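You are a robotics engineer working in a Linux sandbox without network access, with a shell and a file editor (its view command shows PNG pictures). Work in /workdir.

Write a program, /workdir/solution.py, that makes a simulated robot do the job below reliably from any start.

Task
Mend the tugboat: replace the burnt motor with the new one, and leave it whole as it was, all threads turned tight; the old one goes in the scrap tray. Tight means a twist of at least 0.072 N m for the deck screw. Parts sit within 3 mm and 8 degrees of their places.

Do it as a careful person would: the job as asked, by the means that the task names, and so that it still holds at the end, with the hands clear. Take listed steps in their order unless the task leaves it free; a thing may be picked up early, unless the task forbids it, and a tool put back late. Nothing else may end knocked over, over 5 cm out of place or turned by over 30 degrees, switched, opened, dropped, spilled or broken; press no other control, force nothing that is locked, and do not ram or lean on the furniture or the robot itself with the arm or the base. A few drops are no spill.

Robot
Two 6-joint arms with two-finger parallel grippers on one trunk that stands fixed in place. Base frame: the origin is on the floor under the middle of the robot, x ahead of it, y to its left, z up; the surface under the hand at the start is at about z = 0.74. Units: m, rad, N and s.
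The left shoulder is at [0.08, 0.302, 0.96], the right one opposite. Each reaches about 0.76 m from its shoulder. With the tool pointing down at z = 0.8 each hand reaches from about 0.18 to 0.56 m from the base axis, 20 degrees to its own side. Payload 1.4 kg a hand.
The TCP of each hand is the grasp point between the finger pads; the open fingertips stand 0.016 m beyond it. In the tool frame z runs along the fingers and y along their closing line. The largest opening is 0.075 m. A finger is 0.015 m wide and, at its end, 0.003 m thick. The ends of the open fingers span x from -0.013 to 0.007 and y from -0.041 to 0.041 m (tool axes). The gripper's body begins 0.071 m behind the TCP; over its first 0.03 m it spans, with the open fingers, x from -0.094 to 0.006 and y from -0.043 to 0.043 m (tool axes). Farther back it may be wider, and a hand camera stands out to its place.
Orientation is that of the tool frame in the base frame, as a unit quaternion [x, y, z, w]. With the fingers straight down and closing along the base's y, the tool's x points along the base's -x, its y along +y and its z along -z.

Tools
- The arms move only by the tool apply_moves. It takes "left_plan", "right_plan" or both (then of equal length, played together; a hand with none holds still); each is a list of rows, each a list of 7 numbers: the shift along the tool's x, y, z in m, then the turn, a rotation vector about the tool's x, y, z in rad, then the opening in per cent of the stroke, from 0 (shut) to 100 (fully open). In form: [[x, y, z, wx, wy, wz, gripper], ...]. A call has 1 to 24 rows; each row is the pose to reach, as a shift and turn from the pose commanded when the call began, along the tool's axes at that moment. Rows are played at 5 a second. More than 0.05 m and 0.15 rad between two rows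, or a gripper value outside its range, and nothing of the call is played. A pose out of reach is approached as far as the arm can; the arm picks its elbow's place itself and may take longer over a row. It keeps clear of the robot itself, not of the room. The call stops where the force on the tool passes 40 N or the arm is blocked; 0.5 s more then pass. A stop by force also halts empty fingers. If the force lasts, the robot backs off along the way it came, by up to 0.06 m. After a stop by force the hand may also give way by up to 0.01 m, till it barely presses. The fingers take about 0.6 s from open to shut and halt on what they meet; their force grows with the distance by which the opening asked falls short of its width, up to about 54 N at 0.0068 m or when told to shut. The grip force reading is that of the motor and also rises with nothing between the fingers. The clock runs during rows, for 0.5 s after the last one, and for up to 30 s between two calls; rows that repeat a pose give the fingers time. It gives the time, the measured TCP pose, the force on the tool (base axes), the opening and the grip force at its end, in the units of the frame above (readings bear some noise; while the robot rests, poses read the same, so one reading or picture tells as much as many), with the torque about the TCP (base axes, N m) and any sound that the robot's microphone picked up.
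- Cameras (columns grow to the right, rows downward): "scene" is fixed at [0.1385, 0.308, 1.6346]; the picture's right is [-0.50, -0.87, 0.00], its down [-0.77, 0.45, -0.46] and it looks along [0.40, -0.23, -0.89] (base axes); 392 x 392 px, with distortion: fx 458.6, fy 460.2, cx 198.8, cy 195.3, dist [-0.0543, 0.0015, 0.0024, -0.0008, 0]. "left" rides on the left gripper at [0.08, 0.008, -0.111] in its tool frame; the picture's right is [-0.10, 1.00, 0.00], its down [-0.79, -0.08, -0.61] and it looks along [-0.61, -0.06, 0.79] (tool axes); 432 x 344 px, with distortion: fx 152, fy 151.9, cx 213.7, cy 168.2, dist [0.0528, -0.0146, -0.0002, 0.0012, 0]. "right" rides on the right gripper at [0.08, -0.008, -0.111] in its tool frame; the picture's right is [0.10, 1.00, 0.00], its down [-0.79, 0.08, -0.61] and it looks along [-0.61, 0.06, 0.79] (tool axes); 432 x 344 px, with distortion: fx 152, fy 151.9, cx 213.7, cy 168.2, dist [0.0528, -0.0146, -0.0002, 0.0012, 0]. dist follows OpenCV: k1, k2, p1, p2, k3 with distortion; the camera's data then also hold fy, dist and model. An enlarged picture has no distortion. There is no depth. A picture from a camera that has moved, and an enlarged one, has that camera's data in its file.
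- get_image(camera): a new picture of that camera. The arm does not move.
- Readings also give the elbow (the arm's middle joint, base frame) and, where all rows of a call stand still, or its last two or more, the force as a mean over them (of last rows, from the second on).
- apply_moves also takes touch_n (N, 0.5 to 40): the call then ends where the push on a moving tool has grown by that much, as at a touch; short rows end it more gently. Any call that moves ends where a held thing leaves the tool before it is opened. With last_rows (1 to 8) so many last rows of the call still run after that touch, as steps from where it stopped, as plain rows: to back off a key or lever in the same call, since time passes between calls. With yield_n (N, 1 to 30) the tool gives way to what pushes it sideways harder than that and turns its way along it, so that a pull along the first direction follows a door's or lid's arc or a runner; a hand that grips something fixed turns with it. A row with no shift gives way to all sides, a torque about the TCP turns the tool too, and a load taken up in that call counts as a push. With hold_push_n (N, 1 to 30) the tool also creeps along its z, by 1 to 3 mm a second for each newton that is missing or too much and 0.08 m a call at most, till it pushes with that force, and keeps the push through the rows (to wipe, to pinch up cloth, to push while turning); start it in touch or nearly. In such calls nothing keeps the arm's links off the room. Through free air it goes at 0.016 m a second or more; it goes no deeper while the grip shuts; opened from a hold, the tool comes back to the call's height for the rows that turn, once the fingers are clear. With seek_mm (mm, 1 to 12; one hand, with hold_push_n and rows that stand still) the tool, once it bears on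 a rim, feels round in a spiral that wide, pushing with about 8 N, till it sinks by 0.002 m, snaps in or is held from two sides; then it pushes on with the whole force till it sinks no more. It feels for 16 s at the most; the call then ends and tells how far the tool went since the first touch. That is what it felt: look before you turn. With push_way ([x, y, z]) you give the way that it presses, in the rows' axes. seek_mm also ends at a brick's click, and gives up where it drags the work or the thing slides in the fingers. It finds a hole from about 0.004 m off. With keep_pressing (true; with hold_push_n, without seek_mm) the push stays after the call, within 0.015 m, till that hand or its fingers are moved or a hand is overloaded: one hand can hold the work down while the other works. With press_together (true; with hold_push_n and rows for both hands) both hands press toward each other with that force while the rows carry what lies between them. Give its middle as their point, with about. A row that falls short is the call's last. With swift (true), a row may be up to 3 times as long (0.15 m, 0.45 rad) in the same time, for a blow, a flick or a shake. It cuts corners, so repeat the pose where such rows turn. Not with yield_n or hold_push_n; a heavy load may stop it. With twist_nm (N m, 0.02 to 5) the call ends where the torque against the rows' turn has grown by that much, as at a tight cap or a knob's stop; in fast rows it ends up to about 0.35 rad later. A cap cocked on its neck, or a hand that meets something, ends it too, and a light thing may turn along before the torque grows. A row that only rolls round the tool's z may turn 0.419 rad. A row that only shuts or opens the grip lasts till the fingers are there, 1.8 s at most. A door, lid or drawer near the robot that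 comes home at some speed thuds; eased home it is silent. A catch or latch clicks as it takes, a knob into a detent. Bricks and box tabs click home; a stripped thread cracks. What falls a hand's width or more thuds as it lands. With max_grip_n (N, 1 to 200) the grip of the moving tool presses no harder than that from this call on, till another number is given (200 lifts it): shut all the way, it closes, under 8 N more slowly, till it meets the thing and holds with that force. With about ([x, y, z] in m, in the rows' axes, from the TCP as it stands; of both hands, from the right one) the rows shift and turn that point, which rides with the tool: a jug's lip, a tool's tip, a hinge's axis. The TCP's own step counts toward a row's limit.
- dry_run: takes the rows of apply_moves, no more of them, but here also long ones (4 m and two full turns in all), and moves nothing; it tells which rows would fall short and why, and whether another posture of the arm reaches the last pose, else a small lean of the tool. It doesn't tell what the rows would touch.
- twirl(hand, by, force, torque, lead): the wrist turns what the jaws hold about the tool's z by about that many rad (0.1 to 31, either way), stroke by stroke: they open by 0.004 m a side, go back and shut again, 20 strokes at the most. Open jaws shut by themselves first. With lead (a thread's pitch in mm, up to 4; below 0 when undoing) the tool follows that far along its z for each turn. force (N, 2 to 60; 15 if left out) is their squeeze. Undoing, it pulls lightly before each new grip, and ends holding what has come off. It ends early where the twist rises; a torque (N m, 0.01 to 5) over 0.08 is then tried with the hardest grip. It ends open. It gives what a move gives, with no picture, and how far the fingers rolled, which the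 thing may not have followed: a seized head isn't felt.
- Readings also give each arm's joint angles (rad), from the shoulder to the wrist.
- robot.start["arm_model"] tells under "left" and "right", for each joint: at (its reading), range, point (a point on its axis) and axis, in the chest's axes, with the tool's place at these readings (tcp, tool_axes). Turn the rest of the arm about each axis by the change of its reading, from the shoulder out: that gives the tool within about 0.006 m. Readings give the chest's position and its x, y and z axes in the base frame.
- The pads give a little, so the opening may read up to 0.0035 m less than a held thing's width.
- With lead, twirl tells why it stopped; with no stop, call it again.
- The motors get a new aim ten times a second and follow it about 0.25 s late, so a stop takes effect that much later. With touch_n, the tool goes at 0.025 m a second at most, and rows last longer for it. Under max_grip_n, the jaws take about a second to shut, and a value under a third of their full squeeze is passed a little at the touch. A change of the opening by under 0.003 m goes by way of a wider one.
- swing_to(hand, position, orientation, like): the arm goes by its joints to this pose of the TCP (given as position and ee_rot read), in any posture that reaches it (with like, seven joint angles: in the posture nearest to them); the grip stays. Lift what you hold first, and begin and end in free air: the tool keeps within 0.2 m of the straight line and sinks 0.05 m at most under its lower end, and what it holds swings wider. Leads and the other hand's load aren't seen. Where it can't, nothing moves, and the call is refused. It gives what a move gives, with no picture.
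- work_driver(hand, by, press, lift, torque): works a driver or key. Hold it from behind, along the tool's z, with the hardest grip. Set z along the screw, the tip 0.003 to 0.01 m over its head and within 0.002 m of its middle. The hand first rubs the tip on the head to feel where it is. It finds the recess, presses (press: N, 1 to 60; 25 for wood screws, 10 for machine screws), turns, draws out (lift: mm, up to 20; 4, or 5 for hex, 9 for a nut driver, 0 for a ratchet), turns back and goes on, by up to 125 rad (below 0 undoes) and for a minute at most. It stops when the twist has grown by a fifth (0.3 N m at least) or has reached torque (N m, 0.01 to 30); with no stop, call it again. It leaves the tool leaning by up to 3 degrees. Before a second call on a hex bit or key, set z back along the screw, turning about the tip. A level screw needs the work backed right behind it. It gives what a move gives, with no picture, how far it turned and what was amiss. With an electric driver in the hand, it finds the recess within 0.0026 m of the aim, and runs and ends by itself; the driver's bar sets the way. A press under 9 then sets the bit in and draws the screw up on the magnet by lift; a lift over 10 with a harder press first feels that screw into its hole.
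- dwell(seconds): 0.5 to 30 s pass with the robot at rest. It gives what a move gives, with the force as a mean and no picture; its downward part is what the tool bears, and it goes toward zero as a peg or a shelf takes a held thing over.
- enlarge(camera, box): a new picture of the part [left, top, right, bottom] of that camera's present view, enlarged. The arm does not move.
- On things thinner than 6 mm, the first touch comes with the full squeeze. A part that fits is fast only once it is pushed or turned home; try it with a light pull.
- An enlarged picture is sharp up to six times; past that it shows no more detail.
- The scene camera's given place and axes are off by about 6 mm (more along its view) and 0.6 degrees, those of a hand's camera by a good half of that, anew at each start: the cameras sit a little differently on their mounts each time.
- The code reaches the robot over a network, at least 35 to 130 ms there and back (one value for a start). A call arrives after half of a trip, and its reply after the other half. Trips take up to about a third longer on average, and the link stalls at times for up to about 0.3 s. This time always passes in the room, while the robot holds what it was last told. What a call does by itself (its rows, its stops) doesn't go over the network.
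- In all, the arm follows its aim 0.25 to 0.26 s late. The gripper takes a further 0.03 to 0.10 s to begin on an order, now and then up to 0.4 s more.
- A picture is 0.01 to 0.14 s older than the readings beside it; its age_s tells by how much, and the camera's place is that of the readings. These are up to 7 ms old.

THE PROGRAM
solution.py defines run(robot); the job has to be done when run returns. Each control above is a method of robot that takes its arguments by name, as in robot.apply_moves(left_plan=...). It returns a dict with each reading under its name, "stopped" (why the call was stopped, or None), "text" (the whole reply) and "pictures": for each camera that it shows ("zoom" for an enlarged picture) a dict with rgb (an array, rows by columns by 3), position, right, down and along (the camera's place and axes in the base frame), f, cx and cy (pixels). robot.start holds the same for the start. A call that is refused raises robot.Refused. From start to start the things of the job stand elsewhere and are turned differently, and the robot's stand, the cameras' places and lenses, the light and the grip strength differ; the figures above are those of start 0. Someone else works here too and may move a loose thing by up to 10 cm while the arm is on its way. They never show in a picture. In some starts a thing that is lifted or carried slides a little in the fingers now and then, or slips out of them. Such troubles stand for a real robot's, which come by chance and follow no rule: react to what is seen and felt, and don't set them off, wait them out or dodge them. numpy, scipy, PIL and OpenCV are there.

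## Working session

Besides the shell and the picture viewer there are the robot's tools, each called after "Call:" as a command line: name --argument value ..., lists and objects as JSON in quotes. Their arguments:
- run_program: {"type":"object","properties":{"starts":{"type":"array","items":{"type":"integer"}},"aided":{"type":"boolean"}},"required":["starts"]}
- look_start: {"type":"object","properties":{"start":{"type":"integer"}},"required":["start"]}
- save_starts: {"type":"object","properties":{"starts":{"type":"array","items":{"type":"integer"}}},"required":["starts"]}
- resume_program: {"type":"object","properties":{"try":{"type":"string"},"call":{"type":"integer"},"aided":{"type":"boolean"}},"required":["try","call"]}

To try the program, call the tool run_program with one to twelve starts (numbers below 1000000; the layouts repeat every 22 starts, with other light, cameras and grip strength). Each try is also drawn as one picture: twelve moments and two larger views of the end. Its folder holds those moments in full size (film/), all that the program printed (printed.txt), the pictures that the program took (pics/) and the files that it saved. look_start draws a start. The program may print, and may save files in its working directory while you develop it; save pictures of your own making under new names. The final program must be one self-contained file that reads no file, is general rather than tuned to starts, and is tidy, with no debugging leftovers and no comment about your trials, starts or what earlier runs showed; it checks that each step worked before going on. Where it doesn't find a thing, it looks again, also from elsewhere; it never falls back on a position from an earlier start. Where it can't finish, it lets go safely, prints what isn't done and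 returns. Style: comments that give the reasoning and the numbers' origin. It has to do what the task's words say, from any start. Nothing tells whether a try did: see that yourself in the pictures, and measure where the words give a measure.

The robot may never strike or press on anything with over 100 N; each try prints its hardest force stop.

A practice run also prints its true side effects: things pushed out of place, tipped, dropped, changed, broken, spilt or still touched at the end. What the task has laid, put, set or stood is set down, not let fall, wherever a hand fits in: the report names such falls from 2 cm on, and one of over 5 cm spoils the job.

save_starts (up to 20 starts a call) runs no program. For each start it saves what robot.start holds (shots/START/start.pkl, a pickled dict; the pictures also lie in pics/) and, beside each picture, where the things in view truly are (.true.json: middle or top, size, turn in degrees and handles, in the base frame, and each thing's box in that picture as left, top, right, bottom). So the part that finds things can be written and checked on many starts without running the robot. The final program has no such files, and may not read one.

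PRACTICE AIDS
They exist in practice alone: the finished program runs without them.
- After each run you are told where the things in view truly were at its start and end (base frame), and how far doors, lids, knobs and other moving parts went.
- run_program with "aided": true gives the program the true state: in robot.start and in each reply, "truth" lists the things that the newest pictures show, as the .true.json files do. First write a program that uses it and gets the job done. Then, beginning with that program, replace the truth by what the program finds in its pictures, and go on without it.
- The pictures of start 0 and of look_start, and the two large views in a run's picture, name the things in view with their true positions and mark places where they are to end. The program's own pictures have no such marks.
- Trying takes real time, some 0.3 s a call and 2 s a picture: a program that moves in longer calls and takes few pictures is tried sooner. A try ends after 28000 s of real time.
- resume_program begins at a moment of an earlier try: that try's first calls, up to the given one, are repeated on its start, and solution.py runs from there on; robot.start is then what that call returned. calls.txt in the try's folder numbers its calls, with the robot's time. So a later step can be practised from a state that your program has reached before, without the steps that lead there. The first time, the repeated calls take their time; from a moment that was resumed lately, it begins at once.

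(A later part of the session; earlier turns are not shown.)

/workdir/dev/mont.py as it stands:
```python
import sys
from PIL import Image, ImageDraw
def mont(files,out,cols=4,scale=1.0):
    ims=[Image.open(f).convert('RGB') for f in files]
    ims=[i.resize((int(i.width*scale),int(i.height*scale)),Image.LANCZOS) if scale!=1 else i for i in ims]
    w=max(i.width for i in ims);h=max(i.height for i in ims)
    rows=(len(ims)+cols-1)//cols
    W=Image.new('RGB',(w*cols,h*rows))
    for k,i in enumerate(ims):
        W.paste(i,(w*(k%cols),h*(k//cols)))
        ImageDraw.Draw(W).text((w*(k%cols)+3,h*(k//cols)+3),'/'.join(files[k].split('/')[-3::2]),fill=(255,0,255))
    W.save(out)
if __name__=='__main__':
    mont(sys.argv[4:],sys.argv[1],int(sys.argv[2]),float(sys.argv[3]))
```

View /workdir/dev/a.png

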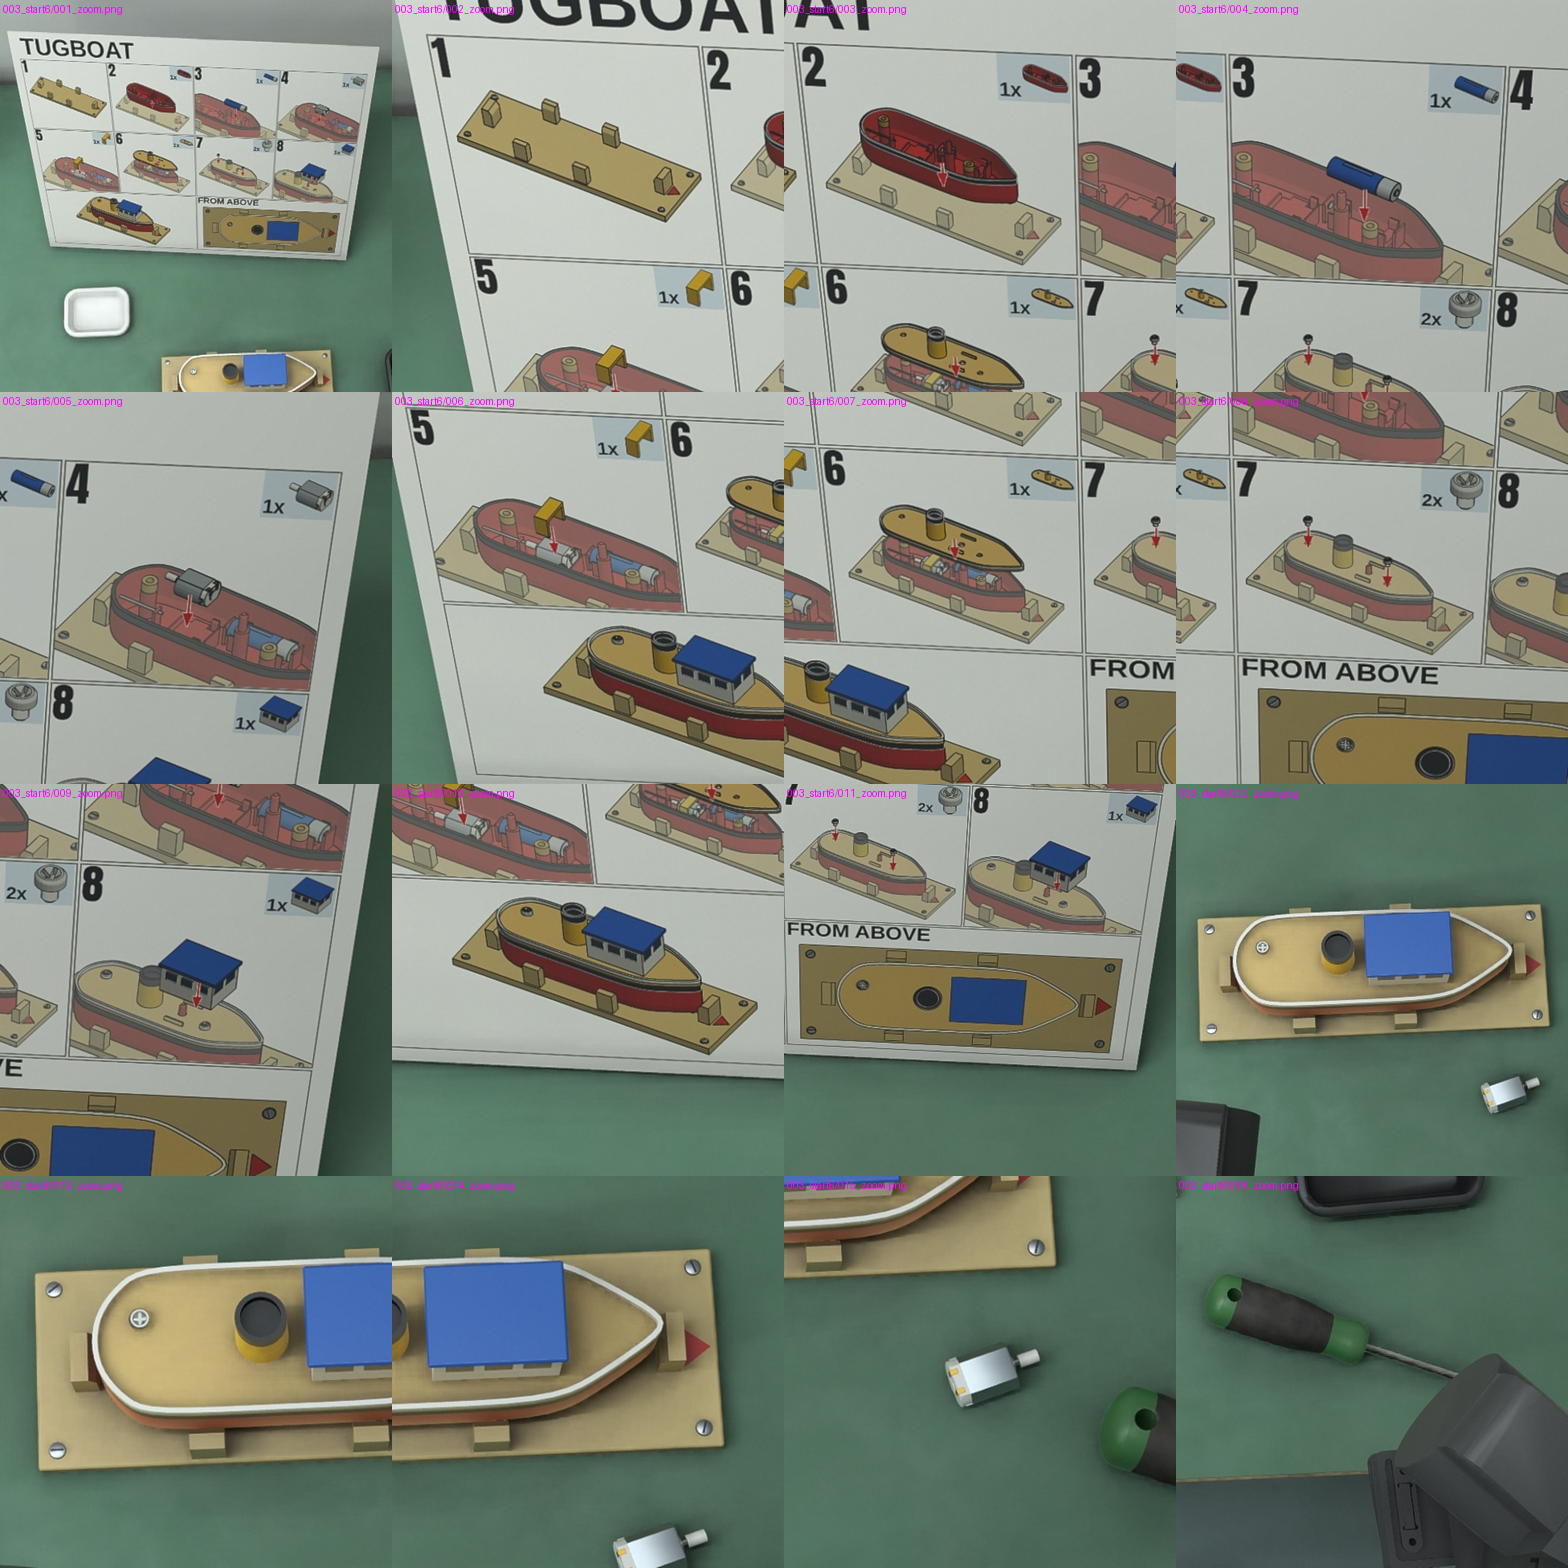

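```bash
cd /workdir; cat > solution.py <<'EOF'
import numpy as np, time, os, sys
from scipy.spatial.transform import Rotation as Rot
def run(robot):
    print(os.getcwd(), os.listdir('.'), sys.version, os.path.exists('/workdir/dev'))
    print([m for m in dir(robot) if not m.startswith('_')])
    r=robot.apply_moves(left_plan=[[0,0,0,0,0,0,100]])
    print(r['text']); print(r.keys(), r['pictures'].keys())
    # left forward by 0.15 (tool -x)
    r=robot.apply_moves(left_plan=[[-0.03*k,-0.018*k,0,0,0,0,100] for k in range(1,6)])
    print(r['text']); print(r.keys(), r['pictures'].keys())
    r=robot.dwell(seconds=1)
    print(r['text'])
    r=robot.get_image(camera='left')
    print(r['text'], r.keys())
    r=robot.apply_moves(left_plan=[[-0.02*k,0,0.02*k,0,0,0,100] for k in range(1,6)])
    print(r['text'])
    r=robot.get_image(camera='left')
    r=robot.enlarge(camera='left',box=[116,50,316,210])
    print({k:(v if k!='rgb' else v.shape) for k,v in r['pictures']['zoom'].items()})
    for k in range(6):
        r=robot.apply_moves(left_plan=[[0.001,0,0,0,0,0,100]]); print(r['left_position'],r['left_ee_rot'],r['left_force'],r['clock'])
    for k in range(6):
        r=robot.apply_moves(left_plan=[[0,0.001,0,0,0,0,100]]); print(r['left_position'],r['left_ee_rot'],r['left_force'],r['clock'])
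    for k in range(6):
        r=robot.apply_moves(left_plan=[[0,0,-0.001,0,0,0,100]]); print(r['left_position'],r['left_ee_rot'],r['left_force'],r['clock'])
    r=robot.apply_moves(left_plan=[[0,0,0,0,0,0,0]]); print(r['text'])
    r=robot.get_image(camera='left')
    r=robot.enlarge(camera='left',box=[156,110,276,230])
    r=robot.dry_run(left_plan=[[-0.3,0,0,0,0,0,0]]); print(r['text'], r.keys())
    r=robot.swing_to(hand='right',position=[0.35,-0.25,1.0],orientation=[0,1,0,0]); print(r['text'])
EOF
```

```text
(no output)
```

Call:
run_program --starts '[6]' --aided true

```text
start 6: the program ran to its end; ended at 23 s after 30 calls; force stops 0; side effects: none; picture: runs/004_start6/film.png
truly, at the start (base frame, m): tugboat hull middle [0.565, 0.176, 0.775], turned -90.0 degrees; new motor middle [0.481, 0.088, 0.748], turned -73.0 degrees; boat deck middle [0.565, 0.176, 0.805], turned -90.0 degrees; wheelhouse middle [0.565, 0.154, 0.808], turned -90.0 degrees; scrap tray top [0.555, -0.072, 0.744], turned -87.0 degrees; cross screwdriver middle [0.423, -0.049, 0.755], turned -110.0 degrees; scrap tray middle [0.555, -0.072, 0.752], turned -87.0 degrees
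truly, at the end (base frame, m): tugboat hull middle [0.565, 0.176, 0.775], turned -90.0 degrees; new motor middle [0.481, 0.088, 0.748], turned -73.0 degrees; boat deck middle [0.565, 0.176, 0.805], turned -90.0 degrees; deck screw middle [0.574, 0.246, 0.789], turned -90.0 degrees; wheelhouse middle [0.565, 0.154, 0.808], turned -90.0 degrees; scrap tray top [0.555, -0.072, 0.744], turned -87.0 degrees; cross screwdriver middle [0.423, -0.049, 0.755], turned -110.0 degrees; scrap tray middle [0.555, -0.072, 0.752], turned -87.0 degrees; screw tray middle [0.675, 0.38, 0.746], turned -90.0 degrees; tugboat leaflet middle [0.853, 0.229, 0.873], turned -96.0 degrees
[8.3, -2.0, 0.7] 13.0
[0.4806, 0.1776, 0.9166] [0.0, 1.0, -0.004, -0.002] [7.2, -2.6, 0.6] 13.8
[0.48, 0.1791, 0.9166] [0.0, 1.0, -0.004, -0.003] [12.3, -4.1, 2.0] 14.7
[0.4801, 0.1798, 0.9163] [0.0, 1.0, -0.004, -0.003] [11.0, -3.5, 2.3] 15.5
[0.4801, 0.1798, 0.9163] [0.0, 1.0, -0.004, -0.003] [10.5, -2.9, 1.3] 16.3
[0.4811, 0.1796, 0.9177] [0.0, 1.0, -0.004, 0.0] [-2.6, 0.1, -2.7] 17.1
[0.4819, 0.1799, 0.9185] [0.0, 1.0, -0.005, 0.001] [-2.4, 0.2, -3.2] 17.9
[0.4829, 0.1798, 0.9203] [0.001, 1.0, -0.006, 0.004] [-4.9, 1.4, -2.4] 18.8
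[0.4828, 0.1794, 0.9218] [0.001, 1.0, -0.006, 0.004] [-6.6, 1.6, -3.0] 19.6
[0.4827, 0.1801, 0.9226] [0.0, 1.0, -0.006, 0.004] [-5.6, 1.5, -2.4] 20.5
clock: 21.7
left_position: [0.4802, 0.1808, 0.9214]
left_ee_rot: [0.001, 1.0, -0.005, 0.0]
left_force: [-0.3, 0.0, -1.6]
left_mean force: [3.59, -1.66, -0.89]
left_torque: [0.03, 0.04, 0.01]
left_finger_gap: 0.0
left_finger_force: 44.2
left_joint angles: [0.248, 0.92, 0.0, 0.724, 1.494, 1.56, 0.246]
left_elbow: [0.2829, 0.2441, 1.1199]
right_position: [0.2708, -0.0495, 0.9645]
right_ee_rot: [-0.005, 1.0, -0.001, 0.005]
right_force: [-0.6, 0.5, 0.5]
right_mean force: [-0.24, -0.08, 0.08]
right_torque: [-0.01, 0.0, 0.02]
right_finger_gap: 0.0749
right_finger_force: 0.1
right_joint angles: [0.782, 0.323, 0.0, 1.508, 1.304, 1.58, 0.771]
right_elbow: [0.1341, -0.2268, 1.2101]
left joints allow a turn about the tool's z of: [2.269, -1.745]
chest position: [0.0001, -0.0, 0.9599]
chest axes: [[1.0, 0.0, 0.0], [0.0, 1.0, 0.0], [0.0, 0.0, 1.0]]
left hand would fall short: row 1 (row 1: joint 4 at its end (1 is at the shoulder); short by 0.292 m and 0.0 rad; no clear posture reaches the last pose from here) dict_keys(['stopped', 'text', 'left hand would fall short', 'truth', 'pictures'])
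clock: 23.3
left_position: [0.4806, 0.1806, 0.9217]
left_ee_rot: [0.001, 1.0, -0.005, 0.001]
left_force: [-3.1, 0.4, -3.1]
left_torque: [-0.02, 0.05, 0.02]
left_finger_gap: 0.0
left_finger_force: 44.4
left_joint angles: [0.248, 0.92, 0.0, 0.724, 1.494, 1.56, 0.246]
left_elbow: [0.2829, 0.2441, 1.1199]
right_position: [0.3525, -0.2474, 0.998]
right_ee_rot: [0.017, 1.0, -0.002, 0.005]
right_force: [1.7, -0.8, -2.2]
right_torque: [0.03, -0.07, -0.07]
right_finger_gap: 0.0749
right_finger_force: 0.0
right_joint angles: [0.154, 0.257, 0.0, 1.463, 1.414, 1.576, 0.185]
right_elbow: [0.146, -0.287, 1.215]
chest position: [0.0001, -0.0, 0.9599]
chest axes: [[1.0, -0.0001, 0.0], [0.0001, 1.0, 0.0], [0.0, 0.0, 1.0]]
```

```bash
cd /workdir; d=$(ls -d runs/* | tail -1); cat $d/printed.txt; ls $d/pics
```

```text
/workdir/runs/004_start6 ['.link', 'solution.py', 'printed.txt', 'pics'] 3.13.15 (main, Aug  5 2026, 12:25:43) [GCC 15.3.0] True
['Refused', 'start']
clock: 0.8
left_position: [0.2923, 0.2665, 0.9648]
left_ee_rot: [0.003, 1.0, -0.004, 0.004]
left_force: [-1.0, 0.3, -1.1]
left_mean force: [-0.4, 0.2, -0.05]
left_torque: [0.02, 0.0, 0.01]
left_finger_gap: 0.0749
left_finger_force: 0.1
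left_joint angles: [0.117, 0.019, 0.0, 1.866, 1.25, 1.564, 0.112]
left_elbow: [0.0849, 0.2971, 1.2238]
right_position: [0.2708, -0.0494, 0.9646]
right_ee_rot: [-0.005, 1.0, 0.0, 0.005]
right_force: [-0.9, -0.7, 0.1]
right_mean force: [0.21, -0.38, -0.15]
right_torque: [0.03, 0.02, -0.01]
right_finger_gap: 0.0749
right_finger_force: 0.0
right_joint angles: [0.782, 0.323, 0.0, 1.508, 1.304, 1.58, 0.771]
right_elbow: [0.1341, -0.2268, 1.2101]
left joints allow a turn about the tool's z of: [2.269, -2.094]
chest position: [0.0001, -0.0, 0.9599]
chest axes: [[1.0, 0.0, 0.0], [0.0, 1.0, 0.0], [0.0, 0.0, 1.0]]
dict_keys(['stopped', 'text', 'clock', 'left_position', 'left_ee_rot', 'left_force', 'left_mean force', 'left_torque', 'left_finger_gap', 'left_finger_force', 'left_joint angles', 'left_elbow', 'right_position', 'right_ee_rot', 'right_force', 'right_mean force', 'right_torque', 'right_finger_gap', 'right_finger_force', 'right_joint angles', 'right_elbow', "left joints allow a turn about the tool's z of", 'chest position', 'chest axes', 'truth', 'pictures']) dict_keys([])
clock: 2.4
left_position: [0.4482, 0.1748, 0.9671]
left_ee_rot: [0.008, 1.0, -0.011, 0.02]
left_force: [-4.3, 1.3, -1.2]
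left_torque: [-0.01, -0.03, -0.04]
left_finger_gap: 0.0749
left_finger_force: 0.2
left_joint angles: [0.279, 0.709, 0.0, 0.908, 1.482, 1.56, 0.264]
left_elbow: [0.2441, 0.247, 1.1599]
right_position: [0.2708, -0.0494, 0.9646]
right_ee_rot: [-0.005, 1.0, 0.0, 0.005]
right_force: [0.9, 0.4, 0.7]
right_torque: [0.02, -0.01, 0.0]
right_finger_gap: 0.0749
right_finger_force: 0.1
right_joint angles: [0.782, 0.323, 0.0, 1.508, 1.304, 1.58, 0.771]
right_elbow: [0.1341, -0.2268, 1.2101]
left joints allow a turn about the tool's z of: [2.443, -1.745]
chest position: [0.0001, -0.0, 0.9599]
chest axes: [[1.0, 0.0, 0.0], [0.0, 1.0, 0.0], [0.0, 0.0, 1.0]]
dict_keys(['stopped', 'text', 'clock', 'left_position', 'left_ee_rot', 'left_force', 'left_torque', 'left_finger_gap', 'left_finger_force', 'left_joint angles', 'left_elbow', 'right_position', 'right_ee_rot', 'right_force', 'right_torque', 'right_finger_gap', 'right_finger_force', 'right_joint angles', 'right_elbow', "left joints allow a turn about the tool's z of", 'chest position', 'chest axes', 'truth', 'pictures']) dict_keys([])
clock: 4.0
left_position: [0.4421, 0.1759, 0.968]
left_ee_rot: [0.007, 1.0, -0.007, 0.006]
left_force: [-11.0, 3.2, -3.8]
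left_mean force: [-10.43, 3.28, -3.9]
left_torque: [-0.07, -0.04, -0.02]
left_finger_gap: 0.0749
left_finger_force: 0.0
left_joint angles: [0.281, 0.714, 0.0, 0.901, 1.511, 1.56, 0.267]
left_elbow: [0.245, 0.2471, 1.16]
right_position: [0.2708, -0.0494, 0.9646]
right_ee_rot: [-0.005, 1.0, 0.0, 0.005]
right_force: [0.5, 0.8, 0.8]
right_mean force: [0.28, 0.28, 0.37]
right_torque: [-0.01, 0.02, 0.0]
right_finger_gap: 0.0749
right_finger_force: 0.1
right_joint angles: [0.782, 0.323, 0.0, 1.508, 1.304, 1.58, 0.771]
right_elbow: [0.1341, -0.2268, 1.2101]
chest position: [0.0001, -0.0, 0.9599]
chest axes: [[1.0, 0.0, 0.0], [0.0, 1.0, 0.0], [0.0, 0.0, 1.0]]
taken dict_keys(['stopped', 'text', 'taken', 'truth', 'pictures'])
clock: 5.3
left_position: [0.4912, 0.1738, 0.9207]
left_ee_rot: [0.0, 1.0, -0.008, 0.01]
left_force: [-11.4, 3.2, -2.6]
left_torque: [-0.03, -0.05, 0.06]
left_finger_gap: 0.0749
left_finger_force: 0.2
left_joint angles: [0.257, 0.99, 0.0, 0.593, 1.536, 1.562, 0.257]
left_elbow: [0.2929, 0.2388, 1.1051]
left hand out of reach, approached as far as the arm can: row 3 (row 3: joint 4 at its end (1 is at the shoulder); short by 0.018 m and 0.0 rad)
right_position: [0.2709, -0.0494, 0.9646]
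right_ee_rot: [-0.005, 1.0, 0.0, 0.005]
right_force: [0.1, 0.2, 0.0]
right_torque: [0.0, 0.01, -0.01]
right_finger_gap: 0.0749
right_finger_force: 0.0
right_joint angles: [0.782, 0.323, 0.0, 1.508, 1.304, 1.58, 0.771]
right_elbow: [0.1341, -0.2268, 1.2101]
left joints allow a turn about the tool's z of: [2.269, -1.745]
chest position: [0.0001, -0.0, 0.9599]
chest axes: [[1.0, 0.0, 0.0], [0.0, 1.0, 0.0], [0.0, 0.0, 1.0]]
{'position': array([0.4077, 0.1836, 1.0311]), 'right': array([ 0.0985,  0.995 , -0.0129]), 'down': array([ 0.7779, -0.069 ,  0.6246]), 'along': array([ 0.6206, -0.0716, -0.7808]), 'f': 332.2, 'cx': 211.6, 'cy': 251.8, 'age_s': 0.046, 'rgb': (343, 432, 3)}
[0.4858, 0.1754, 0.9172] [0.0, 1.0, -0.004, -0.004] [12.6, -4.3, 1.6] 6.4
[0.4846, 0.1751, 0.9167] [0.001, 1.0, -0.004, -0.004] [12.6, -3.0, 2.1] 7.3
[0.4837, 0.1751, 0.9167] [0.001, 1.0, -0.004, -0.004] [13.1, -3.9, 1.7] 8.1
[0.4831, 0.1744, 0.9166] [0.002, 1.0, -0.004, -0.003] [12.9, -2.8, 2.8] 9.0
[0.4812, 0.1754, 0.9164] [0.001, 1.0, -0.004, -0.004] [13.0, -2.9, 1.8] 9.8
[0.4805, 0.1748, 0.9166] [0.002, 1.0, -0.004, -0.002] [12.8, -3.4, 2.8] 10.6
[0.4796, 0.1757, 0.9167] [0.001, 1.0, -0.004, -0.003] [12.9, -3.7, 2.4] 11.4
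[0.4804, 0.1765, 0.9165] [0.0, 1.0, -0.004, -0.003] [13.2, -3.6, 1.9] 12.2
[0.4805, 0.1774, 0.9166] [0.0, 1.0, -0.004, -0.003] [8.3, -2.0, 0.7] 13.0
[0.4806, 0.1776, 0.9166] [0.0, 1.0, -0.004, -0.002] [7.2, -2.6, 0.6] 13.8
[0.48, 0.1791, 0.9166] [0.0, 1.0, -0.004, -0.003] [12.3, -4.1, 2.0] 14.7
[0.4801, 0.1798, 0.9163] [0.0, 1.0, -0.004, -0.003] [11.0, -3.5, 2.3] 15.5
[0.4801, 0.1798, 0.9163] [0.0, 1.0, -0.004, -0.003] [10.5, -2.9, 1.3] 16.3
[0.4811, 0.1796, 0.9177] [0.0, 1.0, -0.004, 0.0] [-2.6, 0.1, -2.7] 17.1
[0.4819, 0.1799, 0.9185] [0.0, 1.0, -0.005, 0.001] [-2.4, 0.2, -3.2] 17.9
[0.4829, 0.1798, 0.9203] [0.001, 1.0, -0.006, 0.004] [-4.9, 1.4, -2.4] 18.8
[0.4828, 0.1794, 0.9218] [0.001, 1.0, -0.006, 0.004] [-6.6, 1.6, -3.0] 19.6
[0.4827, 0.1801, 0.9226] [0.0, 1.0, -0.006, 0.004] [-5.6, 1.5, -2.4] 20.5
clock: 21.7
left_position: [0.4802, 0.1808, 0.9214]
left_ee_rot: [0.001, 1.0, -0.005, 0.0]
left_force: [-0.3, 0.0, -1.6]
left_mean force: [3.59, -1.66, -0.89]
left_torque: [0.03, 0.04, 0.01]
left_finger_gap: 0.0
left_finger_force: 44.2
left_joint angles: [0.248, 0.92, 0.0, 0.724, 1.494, 1.56, 0.246]
left_elbow: [0.2829, 0.2441, 1.1199]
right_position: [0.2708, -0.0495, 0.9645]
right_ee_rot: [-0.005, 1.0, -0.001, 0.005]
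right_force: [-0.6, 0.5, 0.5]
right_mean force: [-0.24, -0.08, 0.08]
right_torque: [-0.01, 0.0, 0.02]
right_finger_gap: 0.0749
right_finger_force: 0.1
right_joint angles: [0.782, 0.323, 0.0, 1.508, 1.304, 1.58, 0.771]
right_elbow: [0.1341, -0.2268, 1.2101]
left joints allow a turn about the tool's z of: [2.269, -1.745]
chest position: [0.0001, -0.0, 0.9599]
chest axes: [[1.0, 0.0, 0.0], [0.0, 1.0, 0.0], [0.0, 0.0, 1.0]]
left hand would fall short: row 1 (row 1: joint 4 at its end (1 is at the shoulder); short by 0.292 m and 0.0 rad; no clear posture reaches the last pose from here) dict_keys(['stopped', 'text', 'left hand would fall short', 'truth', 'pictures'])
clock: 23.3
left_position: [0.4806, 0.1806, 0.9217]
left_ee_rot: [0.001, 1.0, -0.005, 0.001]
left_force: [-3.1, 0.4, -3.1]
left_torque: [-0.02, 0.05, 0.02]
left_finger_gap: 0.0
left_finger_force: 44.4
left_joint angles: [0.248, 0.92, 0.0, 0.724, 1.494, 1.56, 0.246]
left_elbow: [0.2829, 0.2441, 1.1199]
right_position: [0.3525, -0.2474, 0.998]
right_ee_rot: [0.017, 1.0, -0.002, 0.005]
right_force: [1.7, -0.8, -2.2]
right_torque: [0.03, -0.07, -0.07]
right_finger_gap: 0.0749
right_finger_force: 0.0
right_joint angles: [0.154, 0.257, 0.0, 1.463, 1.414, 1.576, 0.185]
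right_elbow: [0.146, -0.287, 1.215]
chest position: [0.0001, -0.0, 0.9599]
chest axes: [[1.0, -0.0001, 0.0], [0.0001, 1.0, 0.0], [0.0, 0.0, 1.0]]
000_left.json
000_left.png
000_right.json
000_right.png
000_scene.json
000_scene.png
004_left.json
004_left.png
007_left.json
007_left.png
008_zoom.json
008_zoom.png
031_left.json
031_left.png
032_zoom.json
032_zoom.png
```

```bash
cd /workdir; python3 dev/mont.py dev/a.png 3 1.2 runs/004_start6/pics/{004_left,007_left,008_zoom,031_left,032_zoom}.png runs/004_start6/film/10*.png
```

```text
(no output)
```

View /workdir/dev/a.png

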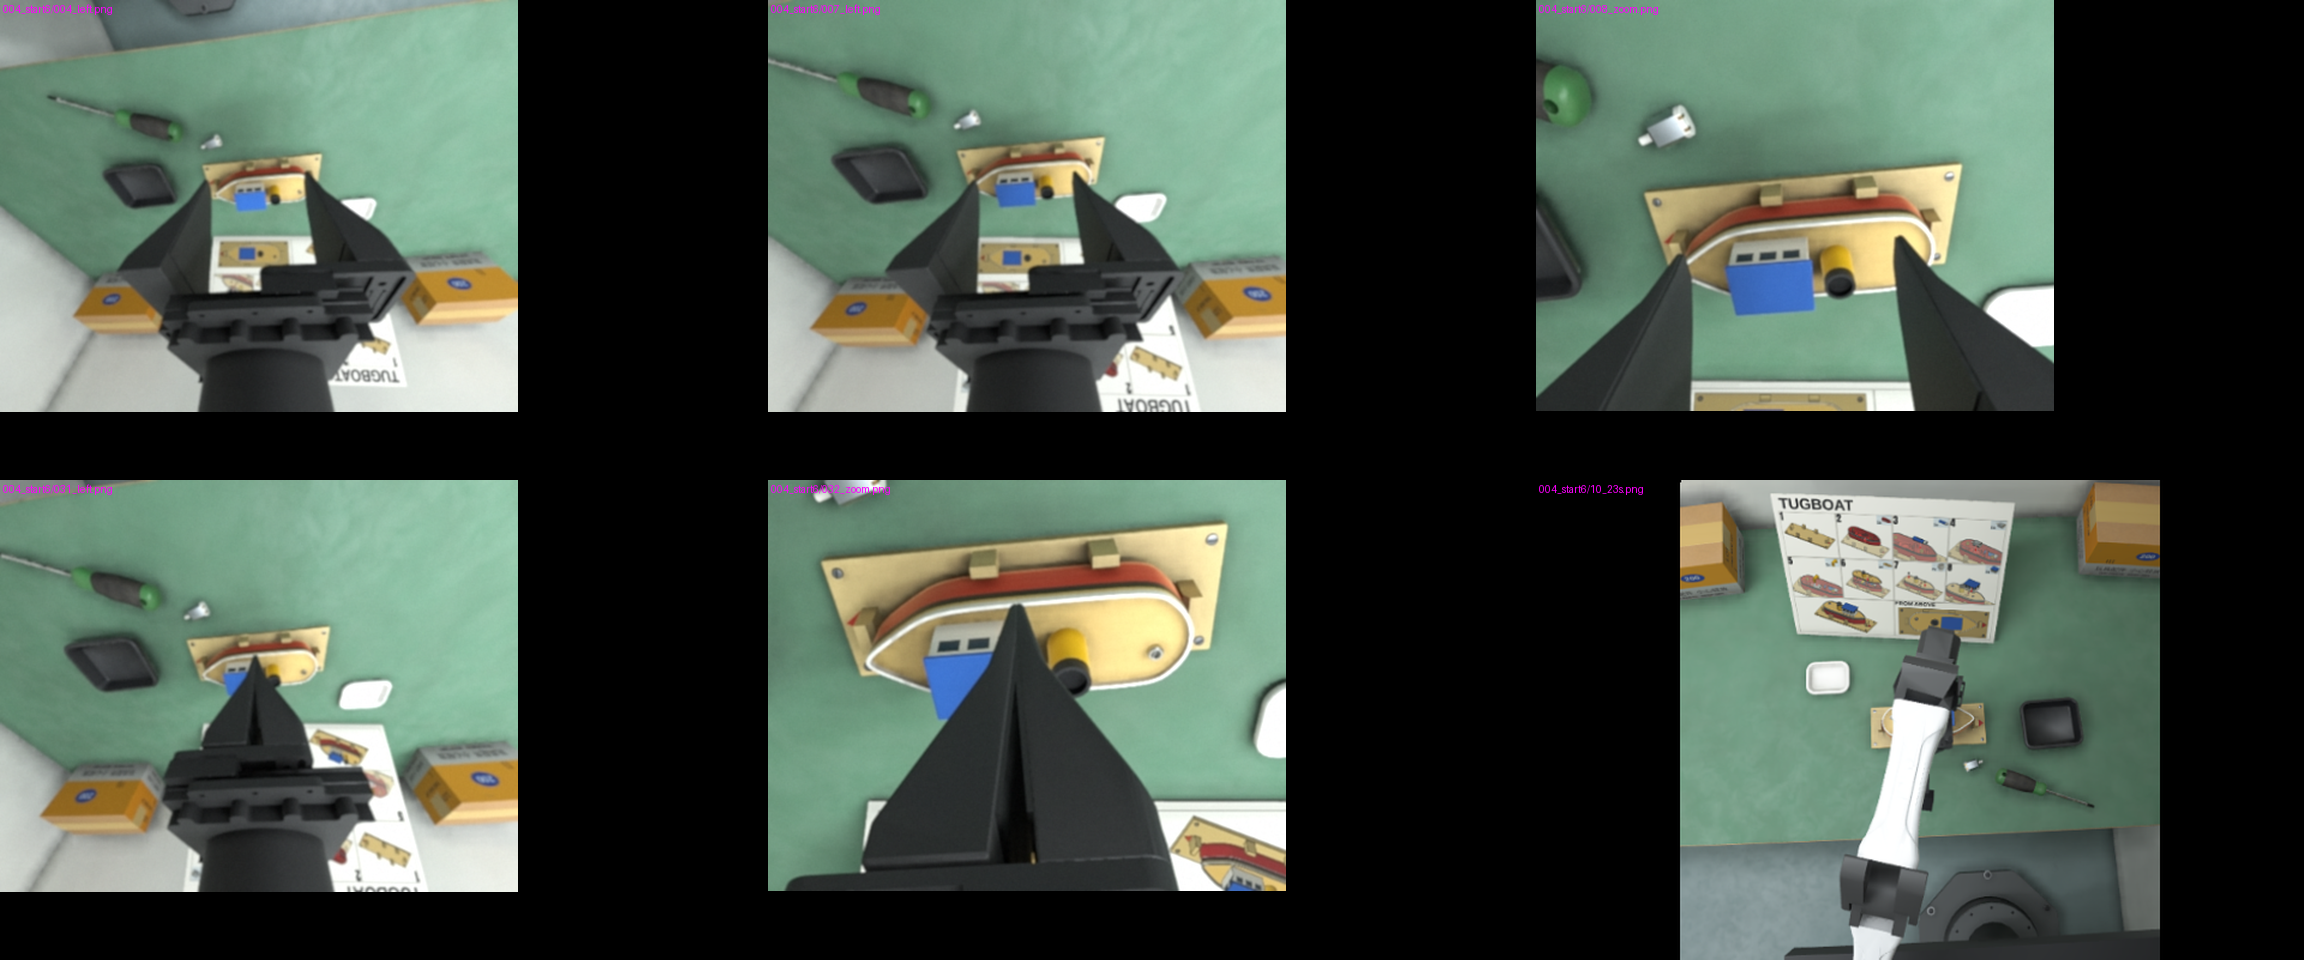

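View /workdir/runs/004_start6/film.png

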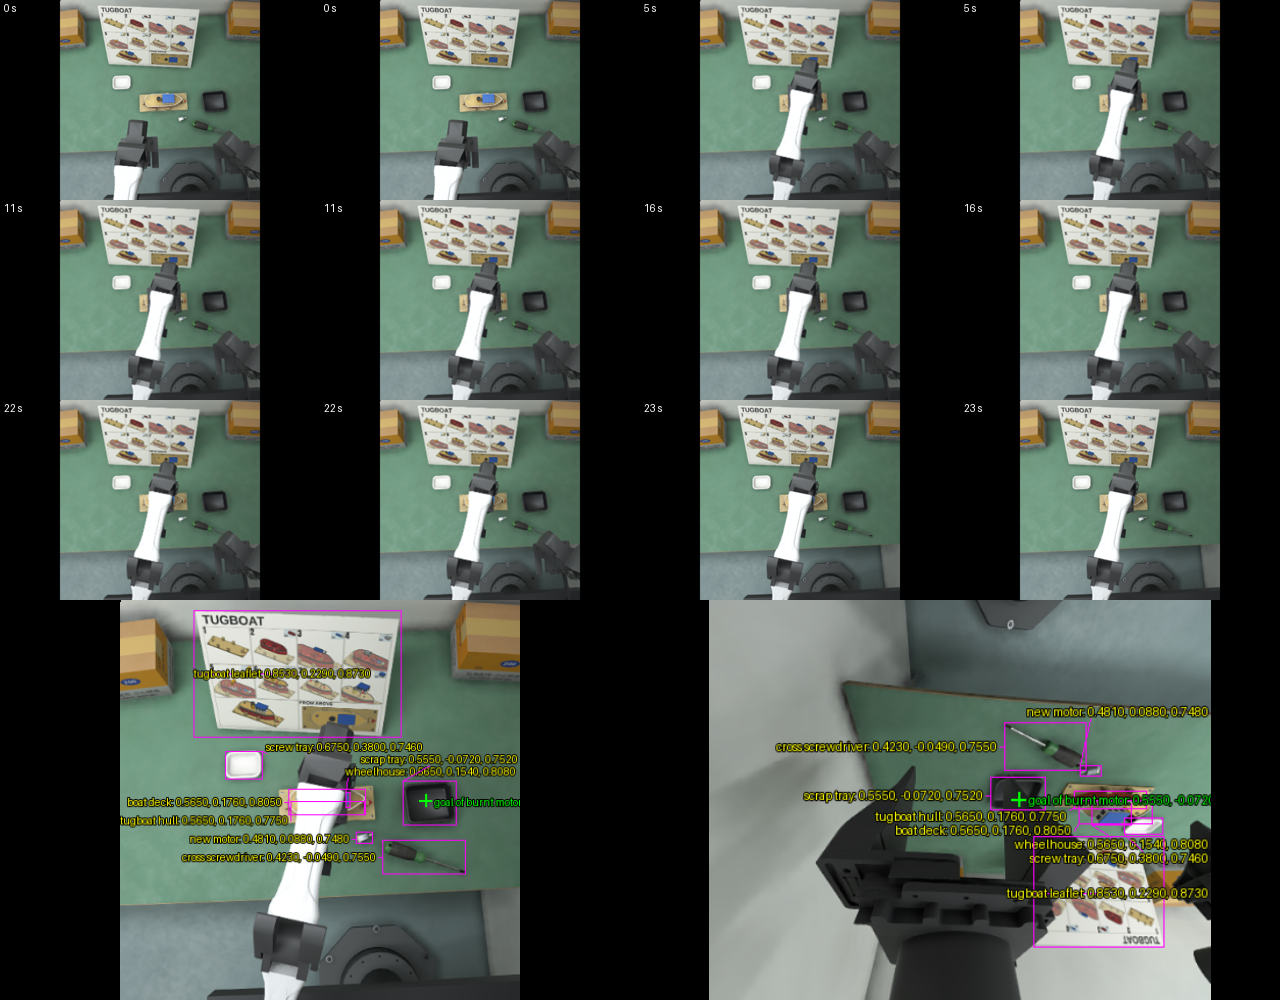

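```bash
cd /workdir; cat > dev/lib.py <<'EOF'
import numpy as np, cv2
from scipy.spatial.transform import Rotation as Rot
np.set_printoptions(precision=4, suppress=True, linewidth=160)
def pose(p=(0,0,0),R=None):
    T=np.eye(4); T[:3,3]=p
    if R is not None: T[:3,:3]=R
    return T
def rot(v): return cv2.Rodrigues(np.asarray(v,float))[0]
def rotvec(R): return Rot.from_matrix(R[:3,:3]).as_rotvec()
def inv(T):
    return pose(-T[:3,:3].T@T[:3,3],T[:3,:3].T)
def tf(T,p): return np.asarray(p,float)@T[:3,:3].T+T[:3,3]
DOWN=np.diag([-1.,1.,-1.])
def down(yaw=0,pitch=0,roll=0):
    """tool pointing down, turned by yaw about base z; pitch>0 swings the fingers away from the camera side"""
    return rot([0,0,np.radians(yaw)])@DOWN@rot([0,-np.radians(pitch),0])@rot([np.radians(roll),0,0])
def shifted(T,d): 
    S=T.copy(); S[:3,3]+=d; return S
class Kin:
    def __init__(s,m,chest=(0,0,0.96)):
        k=[0,1,3,4,5,6]
        s.at=np.array(m['at'])[k]; s.lim=np.array(m['range'])[k]
        s.pt=np.array(m['point'])[k]+chest; a=np.array(m['axis'])[k]; s.ax=a/np.linalg.norm(a,axis=1)[:,None]
        s.T0=pose(np.array(m['tcp'])+chest,Rot.from_matrix(np.array(m['tool_axes']).T).as_matrix())
    def fk(s,q,jac=False):
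        T=np.eye(4); P=[];A=[]
        for i in range(6):
            P.append(tf(T,s.pt[i]));A.append(T[:3,:3]@s.ax[i])
            R=rot(s.ax[i]*(q[i]-s.at[i])); T=T@pose(s.pt[i]-R@s.pt[i],R)
        T=T@s.T0
        if not jac: return T
        P=np.array(P);A=np.array(A)
        return T,np.vstack([np.cross(A,T[:3,3]-P).T,A.T]),P
    def ik(s,T,q=None):
        q=np.array(s.at if q is None else q,float)
        for _ in range(60):
            F,J,_P=s.fk(q,True)
            e=np.r_[T[:3,3]-F[:3,3],rotvec(T[:3,:3]@F[:3,:3].T)]
            if np.abs(e).max()<1e-4: return q
            W=np.array([1,1,1,.2,.2,.2]); Jw=J*W[:,None]
            d=np.linalg.solve(Jw.T@Jw+2e-5*np.eye(6),Jw.T@(e*W)); q=q+d*min(1,0.4/np.abs(d).max())
            q[2]=max(q[2],0.28)
        return None
    def margin(s,T,q=None):
        q=s.ik(T,q)
        if q is None: return -9,None
        lim=s.lim.copy(); lim[2,0]=0.35
        return min((q-lim[:,0]).min(),(lim[:,1]-q).min()),q
class Arm:
    def __init__(s,rig,name):
        s.rig=rig;s.name=name;s.cmd=s.read.copy();s.grip=100. if s.gap>0.07 else 0.
        m=rig.robot.start.get('arm_model')
        if m: s.kin=Kin(m[name])
    @property
    def read(s):
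        r=s.rig.last; return pose(r[s.name+'_position'],Rot.from_quat(r[s.name+'_ee_rot']).as_matrix())
    @property
    def gap(s): return s.rig.last[s.name+'_finger_gap']
    @property
    def force(s): return np.array(s.rig.last[s.name+'_force'])
    @property
    def q(s): return np.array(s.rig.last[s.name+'_joint angles'])[[0,1,3,4,5,6]]
    def play(s,poses,grips=None,**kw):
        r=None
        for i in range(0,len(poses),24):
            part=poses[i:i+24]; g=[s.grip]*len(part) if grips is None else grips[i:i+24]
            rows=[]
            for T,gg in zip(part,g):
                D=inv(s.cmd)@T; rows.append([*map(float,D[:3,3]),*map(float,rotvec(D)),float(gg)])
            r=s.rig.call('apply_moves',**{s.name+'_plan':rows},**kw); s.grip=g[-1]
            if r['stopped'] or 'out of reach' in r['text']:
                print('  STOP',r['stopped'],[l for l in r['text'].split('\n') if 'reach' in l]); s.cmd=s.read; return r
            s.cmd=part[-1].copy()
        return r
    def line(s,A,B,step=0.03,turn=0.12):
        d=B[:3,3]-A[:3,3]; w=rotvec(A[:3,:3].T@B[:3,:3])
        n=int(max(1,np.ceil(np.linalg.norm(d)/step),np.ceil(np.linalg.norm(w)/turn)))
        return [pose(A[:3,3]+d*k/n,A[:3,:3]@rot(w*k/n)) for k in range(1,n+1)]
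    def move(s,T,step=0.03,turn=0.12,hold=0,grip=None,**kw):
        if grip is not None: s.grip=grip
        return s.play(s.line(s.cmd,T,step,turn)+[T]*hold,**kw)
    def settle(s,T=None,tol=0.001):
        T=s.cmd.copy() if T is None else T
        s.rig.call('dwell',seconds=0.8)
        return inv(T)@s.read
    def jaws(s,g,rows=3,**kw):
        s.grip=g; return s.play([s.cmd]*rows,**kw)
    def show(s,tag=''):
        r=s.rig.last; D=s.read
        print(f"{tag:10s} #{s.rig.n} t={r['clock']} {s.name} p={D[:3,3]} err={1000*(D[:3,3]-s.cmd[:3,3]).round(4)} w={np.degrees(rotvec(D[:3,:3]@s.cmd[:3,:3].T)).round(1)} F={r[s.name+'_force']} M={r[s.name+'_torque']} gap={s.gap} ff={r[s.name+'_finger_force']}",extra(r))
STD=('clock','left_p','left_e','left_f','left_t','left_j','right_p','right_e','right_f','right_t','right_j','chest','left joints','right joints','left_mean','right_mean')
def extra(r): return [l for l in r['text'].split('\n') if not l.startswith(STD)]
class Rig:
    def __init__(s,robot):
        s.robot=robot;s.last=robot.start;s.n=0;s.truth={}
        s.note(robot.start)
        s.L=Arm(s,'left');s.R=Arm(s,'right')
    def note(s,r):
        for t in r.get('truth') or []:
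            if 'centre' in t: s.truth.setdefault(t['name'],[]); s.truth[t['name']]=t
    def call(s,f,**kw):
        r=getattr(s.robot,f)(**kw); s.n+=1
        if 'left_position' in r: s.last=r
        s.note(r)
        return r
    def pic(s,cam): 
        r=s.call('get_image',camera=cam); s.lastpic=r; return r['pictures'][cam]
    def zoom(s,cam,box): 
        r=s.call('enlarge',camera=cam,box=[float(b) for b in box]); s.lastpic=r; return r['pictures']['zoom']
    def tell(s,*names):
        for t in s.lastpic.get('truth') or []:
            if 'centre' in t and (not names or any(n in t['name'] for n in names)): print('   ',t['name'],t['centre'],t['size'],t['yaw'],t['tilt'],t['foot_top_z'])
def project(pic,P):
    d=np.atleast_2d(P)-pic['position']; z=d@pic['along']
    return np.c_[pic['cx']+pic['f']*(d@pic['right'])/z,pic['cy']+pic['f']*(d@pic['down'])/z]
def zoom_at(rig,cam,P,half):
    """enlarge round a base point; half in metres"""
    st=rig.robot.start['pictures'].get(cam) if rig.robot.start.get('pictures') else None
    if cam=='scene': pic=st
    else:
        a=rig.L if cam=='left' else rig.R; s=1 if cam=='left' else -1
        T=a.read
        pic=dict(position=tf(T,[0.08,0.008*s,-0.111]),right=T[:3,:3]@[-0.1*s,1,0],down=T[:3,:3]@[-0.79,-0.08*s,-0.61],along=T[:3,:3]@[-0.61,-0.06*s,0.79],f=152,cx=214,cy=168)
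    u,v=project(pic,P)[0]; h=pic['f']*half/((np.array(P)-pic['position'])@pic['along'])
    k=1 if cam=='scene' else 344/432
    W,H=(392,392) if cam=='scene' else (432,344)
    u=np.clip(u,h,W-h);v=np.clip(v,h*k,H-h*k)
    return rig.zoom(cam,[u-h,v-h*k,u+h,v+h*k])
EOF
cat > dev/reach.py <<'EOF'
import pickle,sys
sys.path.insert(0,'/workdir/dev')
from lib import *
d=pickle.load(open('/workdir/shots/0/start.pkl','rb'))
K=Kin(d['arm_model']['left'])
# max radial reach along +x from j1 axis
for z in (0.76,0.78,0.81,0.85,0.9,0.93,0.96):
    out=[]
    for yaw,lean in ((0,0),(60,0),(90,0),(110,0),(0,5),(0,10),(0,20),(0,30),(0,45),(90,5),(90,10)):
        best=0;q=None
        for r in np.arange(0.3,0.8,0.005):
            T=pose([0.06+r,0.3,z],rot([0,-np.radians(lean),0])@down(yaw))
            m,qq=K.margin(T,q)
            if m>0.02: best=r;q=qq
            elif best: break
        out.append(f"y{yaw}l{lean}:{best:.3f}")
    print(z,*out)
EOF
python3 dev/reach.py
```

```text
0.76 y0l0:0.485 y60l0:0.510 y90l0:0.530 y110l0:0.545 y0l5:0.510 y0l10:0.530 y0l20:0.570 y0l30:0.615 y0l45:0.670 y90l5:0.550 y90l10:0.570
0.78 y0l0:0.485 y60l0:0.505 y90l0:0.525 y110l0:0.545 y0l5:0.505 y0l10:0.525 y0l20:0.570 y0l30:0.610 y0l45:0.670 y90l5:0.550 y90l10:0.570
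0.81 y0l0:0.480 y60l0:0.500 y90l0:0.525 y110l0:0.540 y0l5:0.500 y0l10:0.520 y0l20:0.565 y0l30:0.610 y0l45:0.670 y90l5:0.545 y90l10:0.565
0.85 y0l0:0.470 y60l0:0.490 y90l0:0.515 y110l0:0.530 y0l5:0.490 y0l10:0.515 y0l20:0.555 y0l30:0.600 y0l45:0.665 y90l5:0.535 y90l10:0.555
0.9 y0l0:0.450 y60l0:0.470 y90l0:0.490 y110l0:0.505 y0l5:0.475 y0l10:0.495 y0l20:0.540 y0l30:0.585 y0l45:0.650 y90l5:0.520 y90l10:0.540
0.93 y0l0:0.430 y60l0:0.450 y90l0:0.470 y110l0:0.485 y0l5:0.460 y0l10:0.485 y0l20:0.530 y0l30:0.575 y0l45:0.640 y90l5:0.500 y90l10:0.530
0.96 y0l0:0.400 y60l0:0.420 y90l0:0.445 y110l0:0.460 y0l5:0.435 y0l10:0.465 y0l20:0.515 y0l30:0.560 y0l45:0.630 y90l5:0.480 y90l10:0.510
```

```bash
cd /workdir; cat > solution.py <<'EOF'
import sys; sys.path.insert(0,'/workdir/dev')
from lib import *
def run(robot):
    g=Rig(robot); L,R=g.L,g.R
    B=np.array(g.truth['tugboat hull']['centre']); B[2]=0
    R.move(pose([0.3,-0.25,0.98],down()))
    zoom_at(g,'scene',B+[0,0,0.79],0.12)
    for yaw,p in ((0,[0.04,0,0.87]),(0,[0.03,0.07,0.85]),(-45,[0.02,0,0.88]),(-90,[0,-0.03,0.88])):
        L.move(pose(B+p,down(yaw))); L.settle(); L.show('view')
        zoom_at(g,'left',B+[0,0,0.78],0.13); g.tell('screw')
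        if p[1]>0.05: zoom_at(g,'left',B+[0.009,0.07,0.79],0.025)
    W=pose(B+[0,-0.022,0.82],down(-90))
    L.move(shifted(W,[0,0,0.04])); L.settle(); L.show('above')
    zoom_at(g,'left',B+[0,0,0.79],0.1)
    L.move(W,step=0.01); L.settle(); L.show('at')
    zoom_at(g,'left',B+[0,0,0.79],0.1)
    L.jaws(0,max_grip_n=20); L.show('grip')
    zoom_at(g,'left',B+[0,0,0.79],0.1)
    for k in range(1,4):
        L.move(shifted(W,[0,0,0.005*k]),step=0.002); L.settle(); L.show('lift')
        zoom_at(g,'left',B+[0,0,0.79],0.1); g.tell('hull','wheel')
EOF
```

```text
(no output)
```

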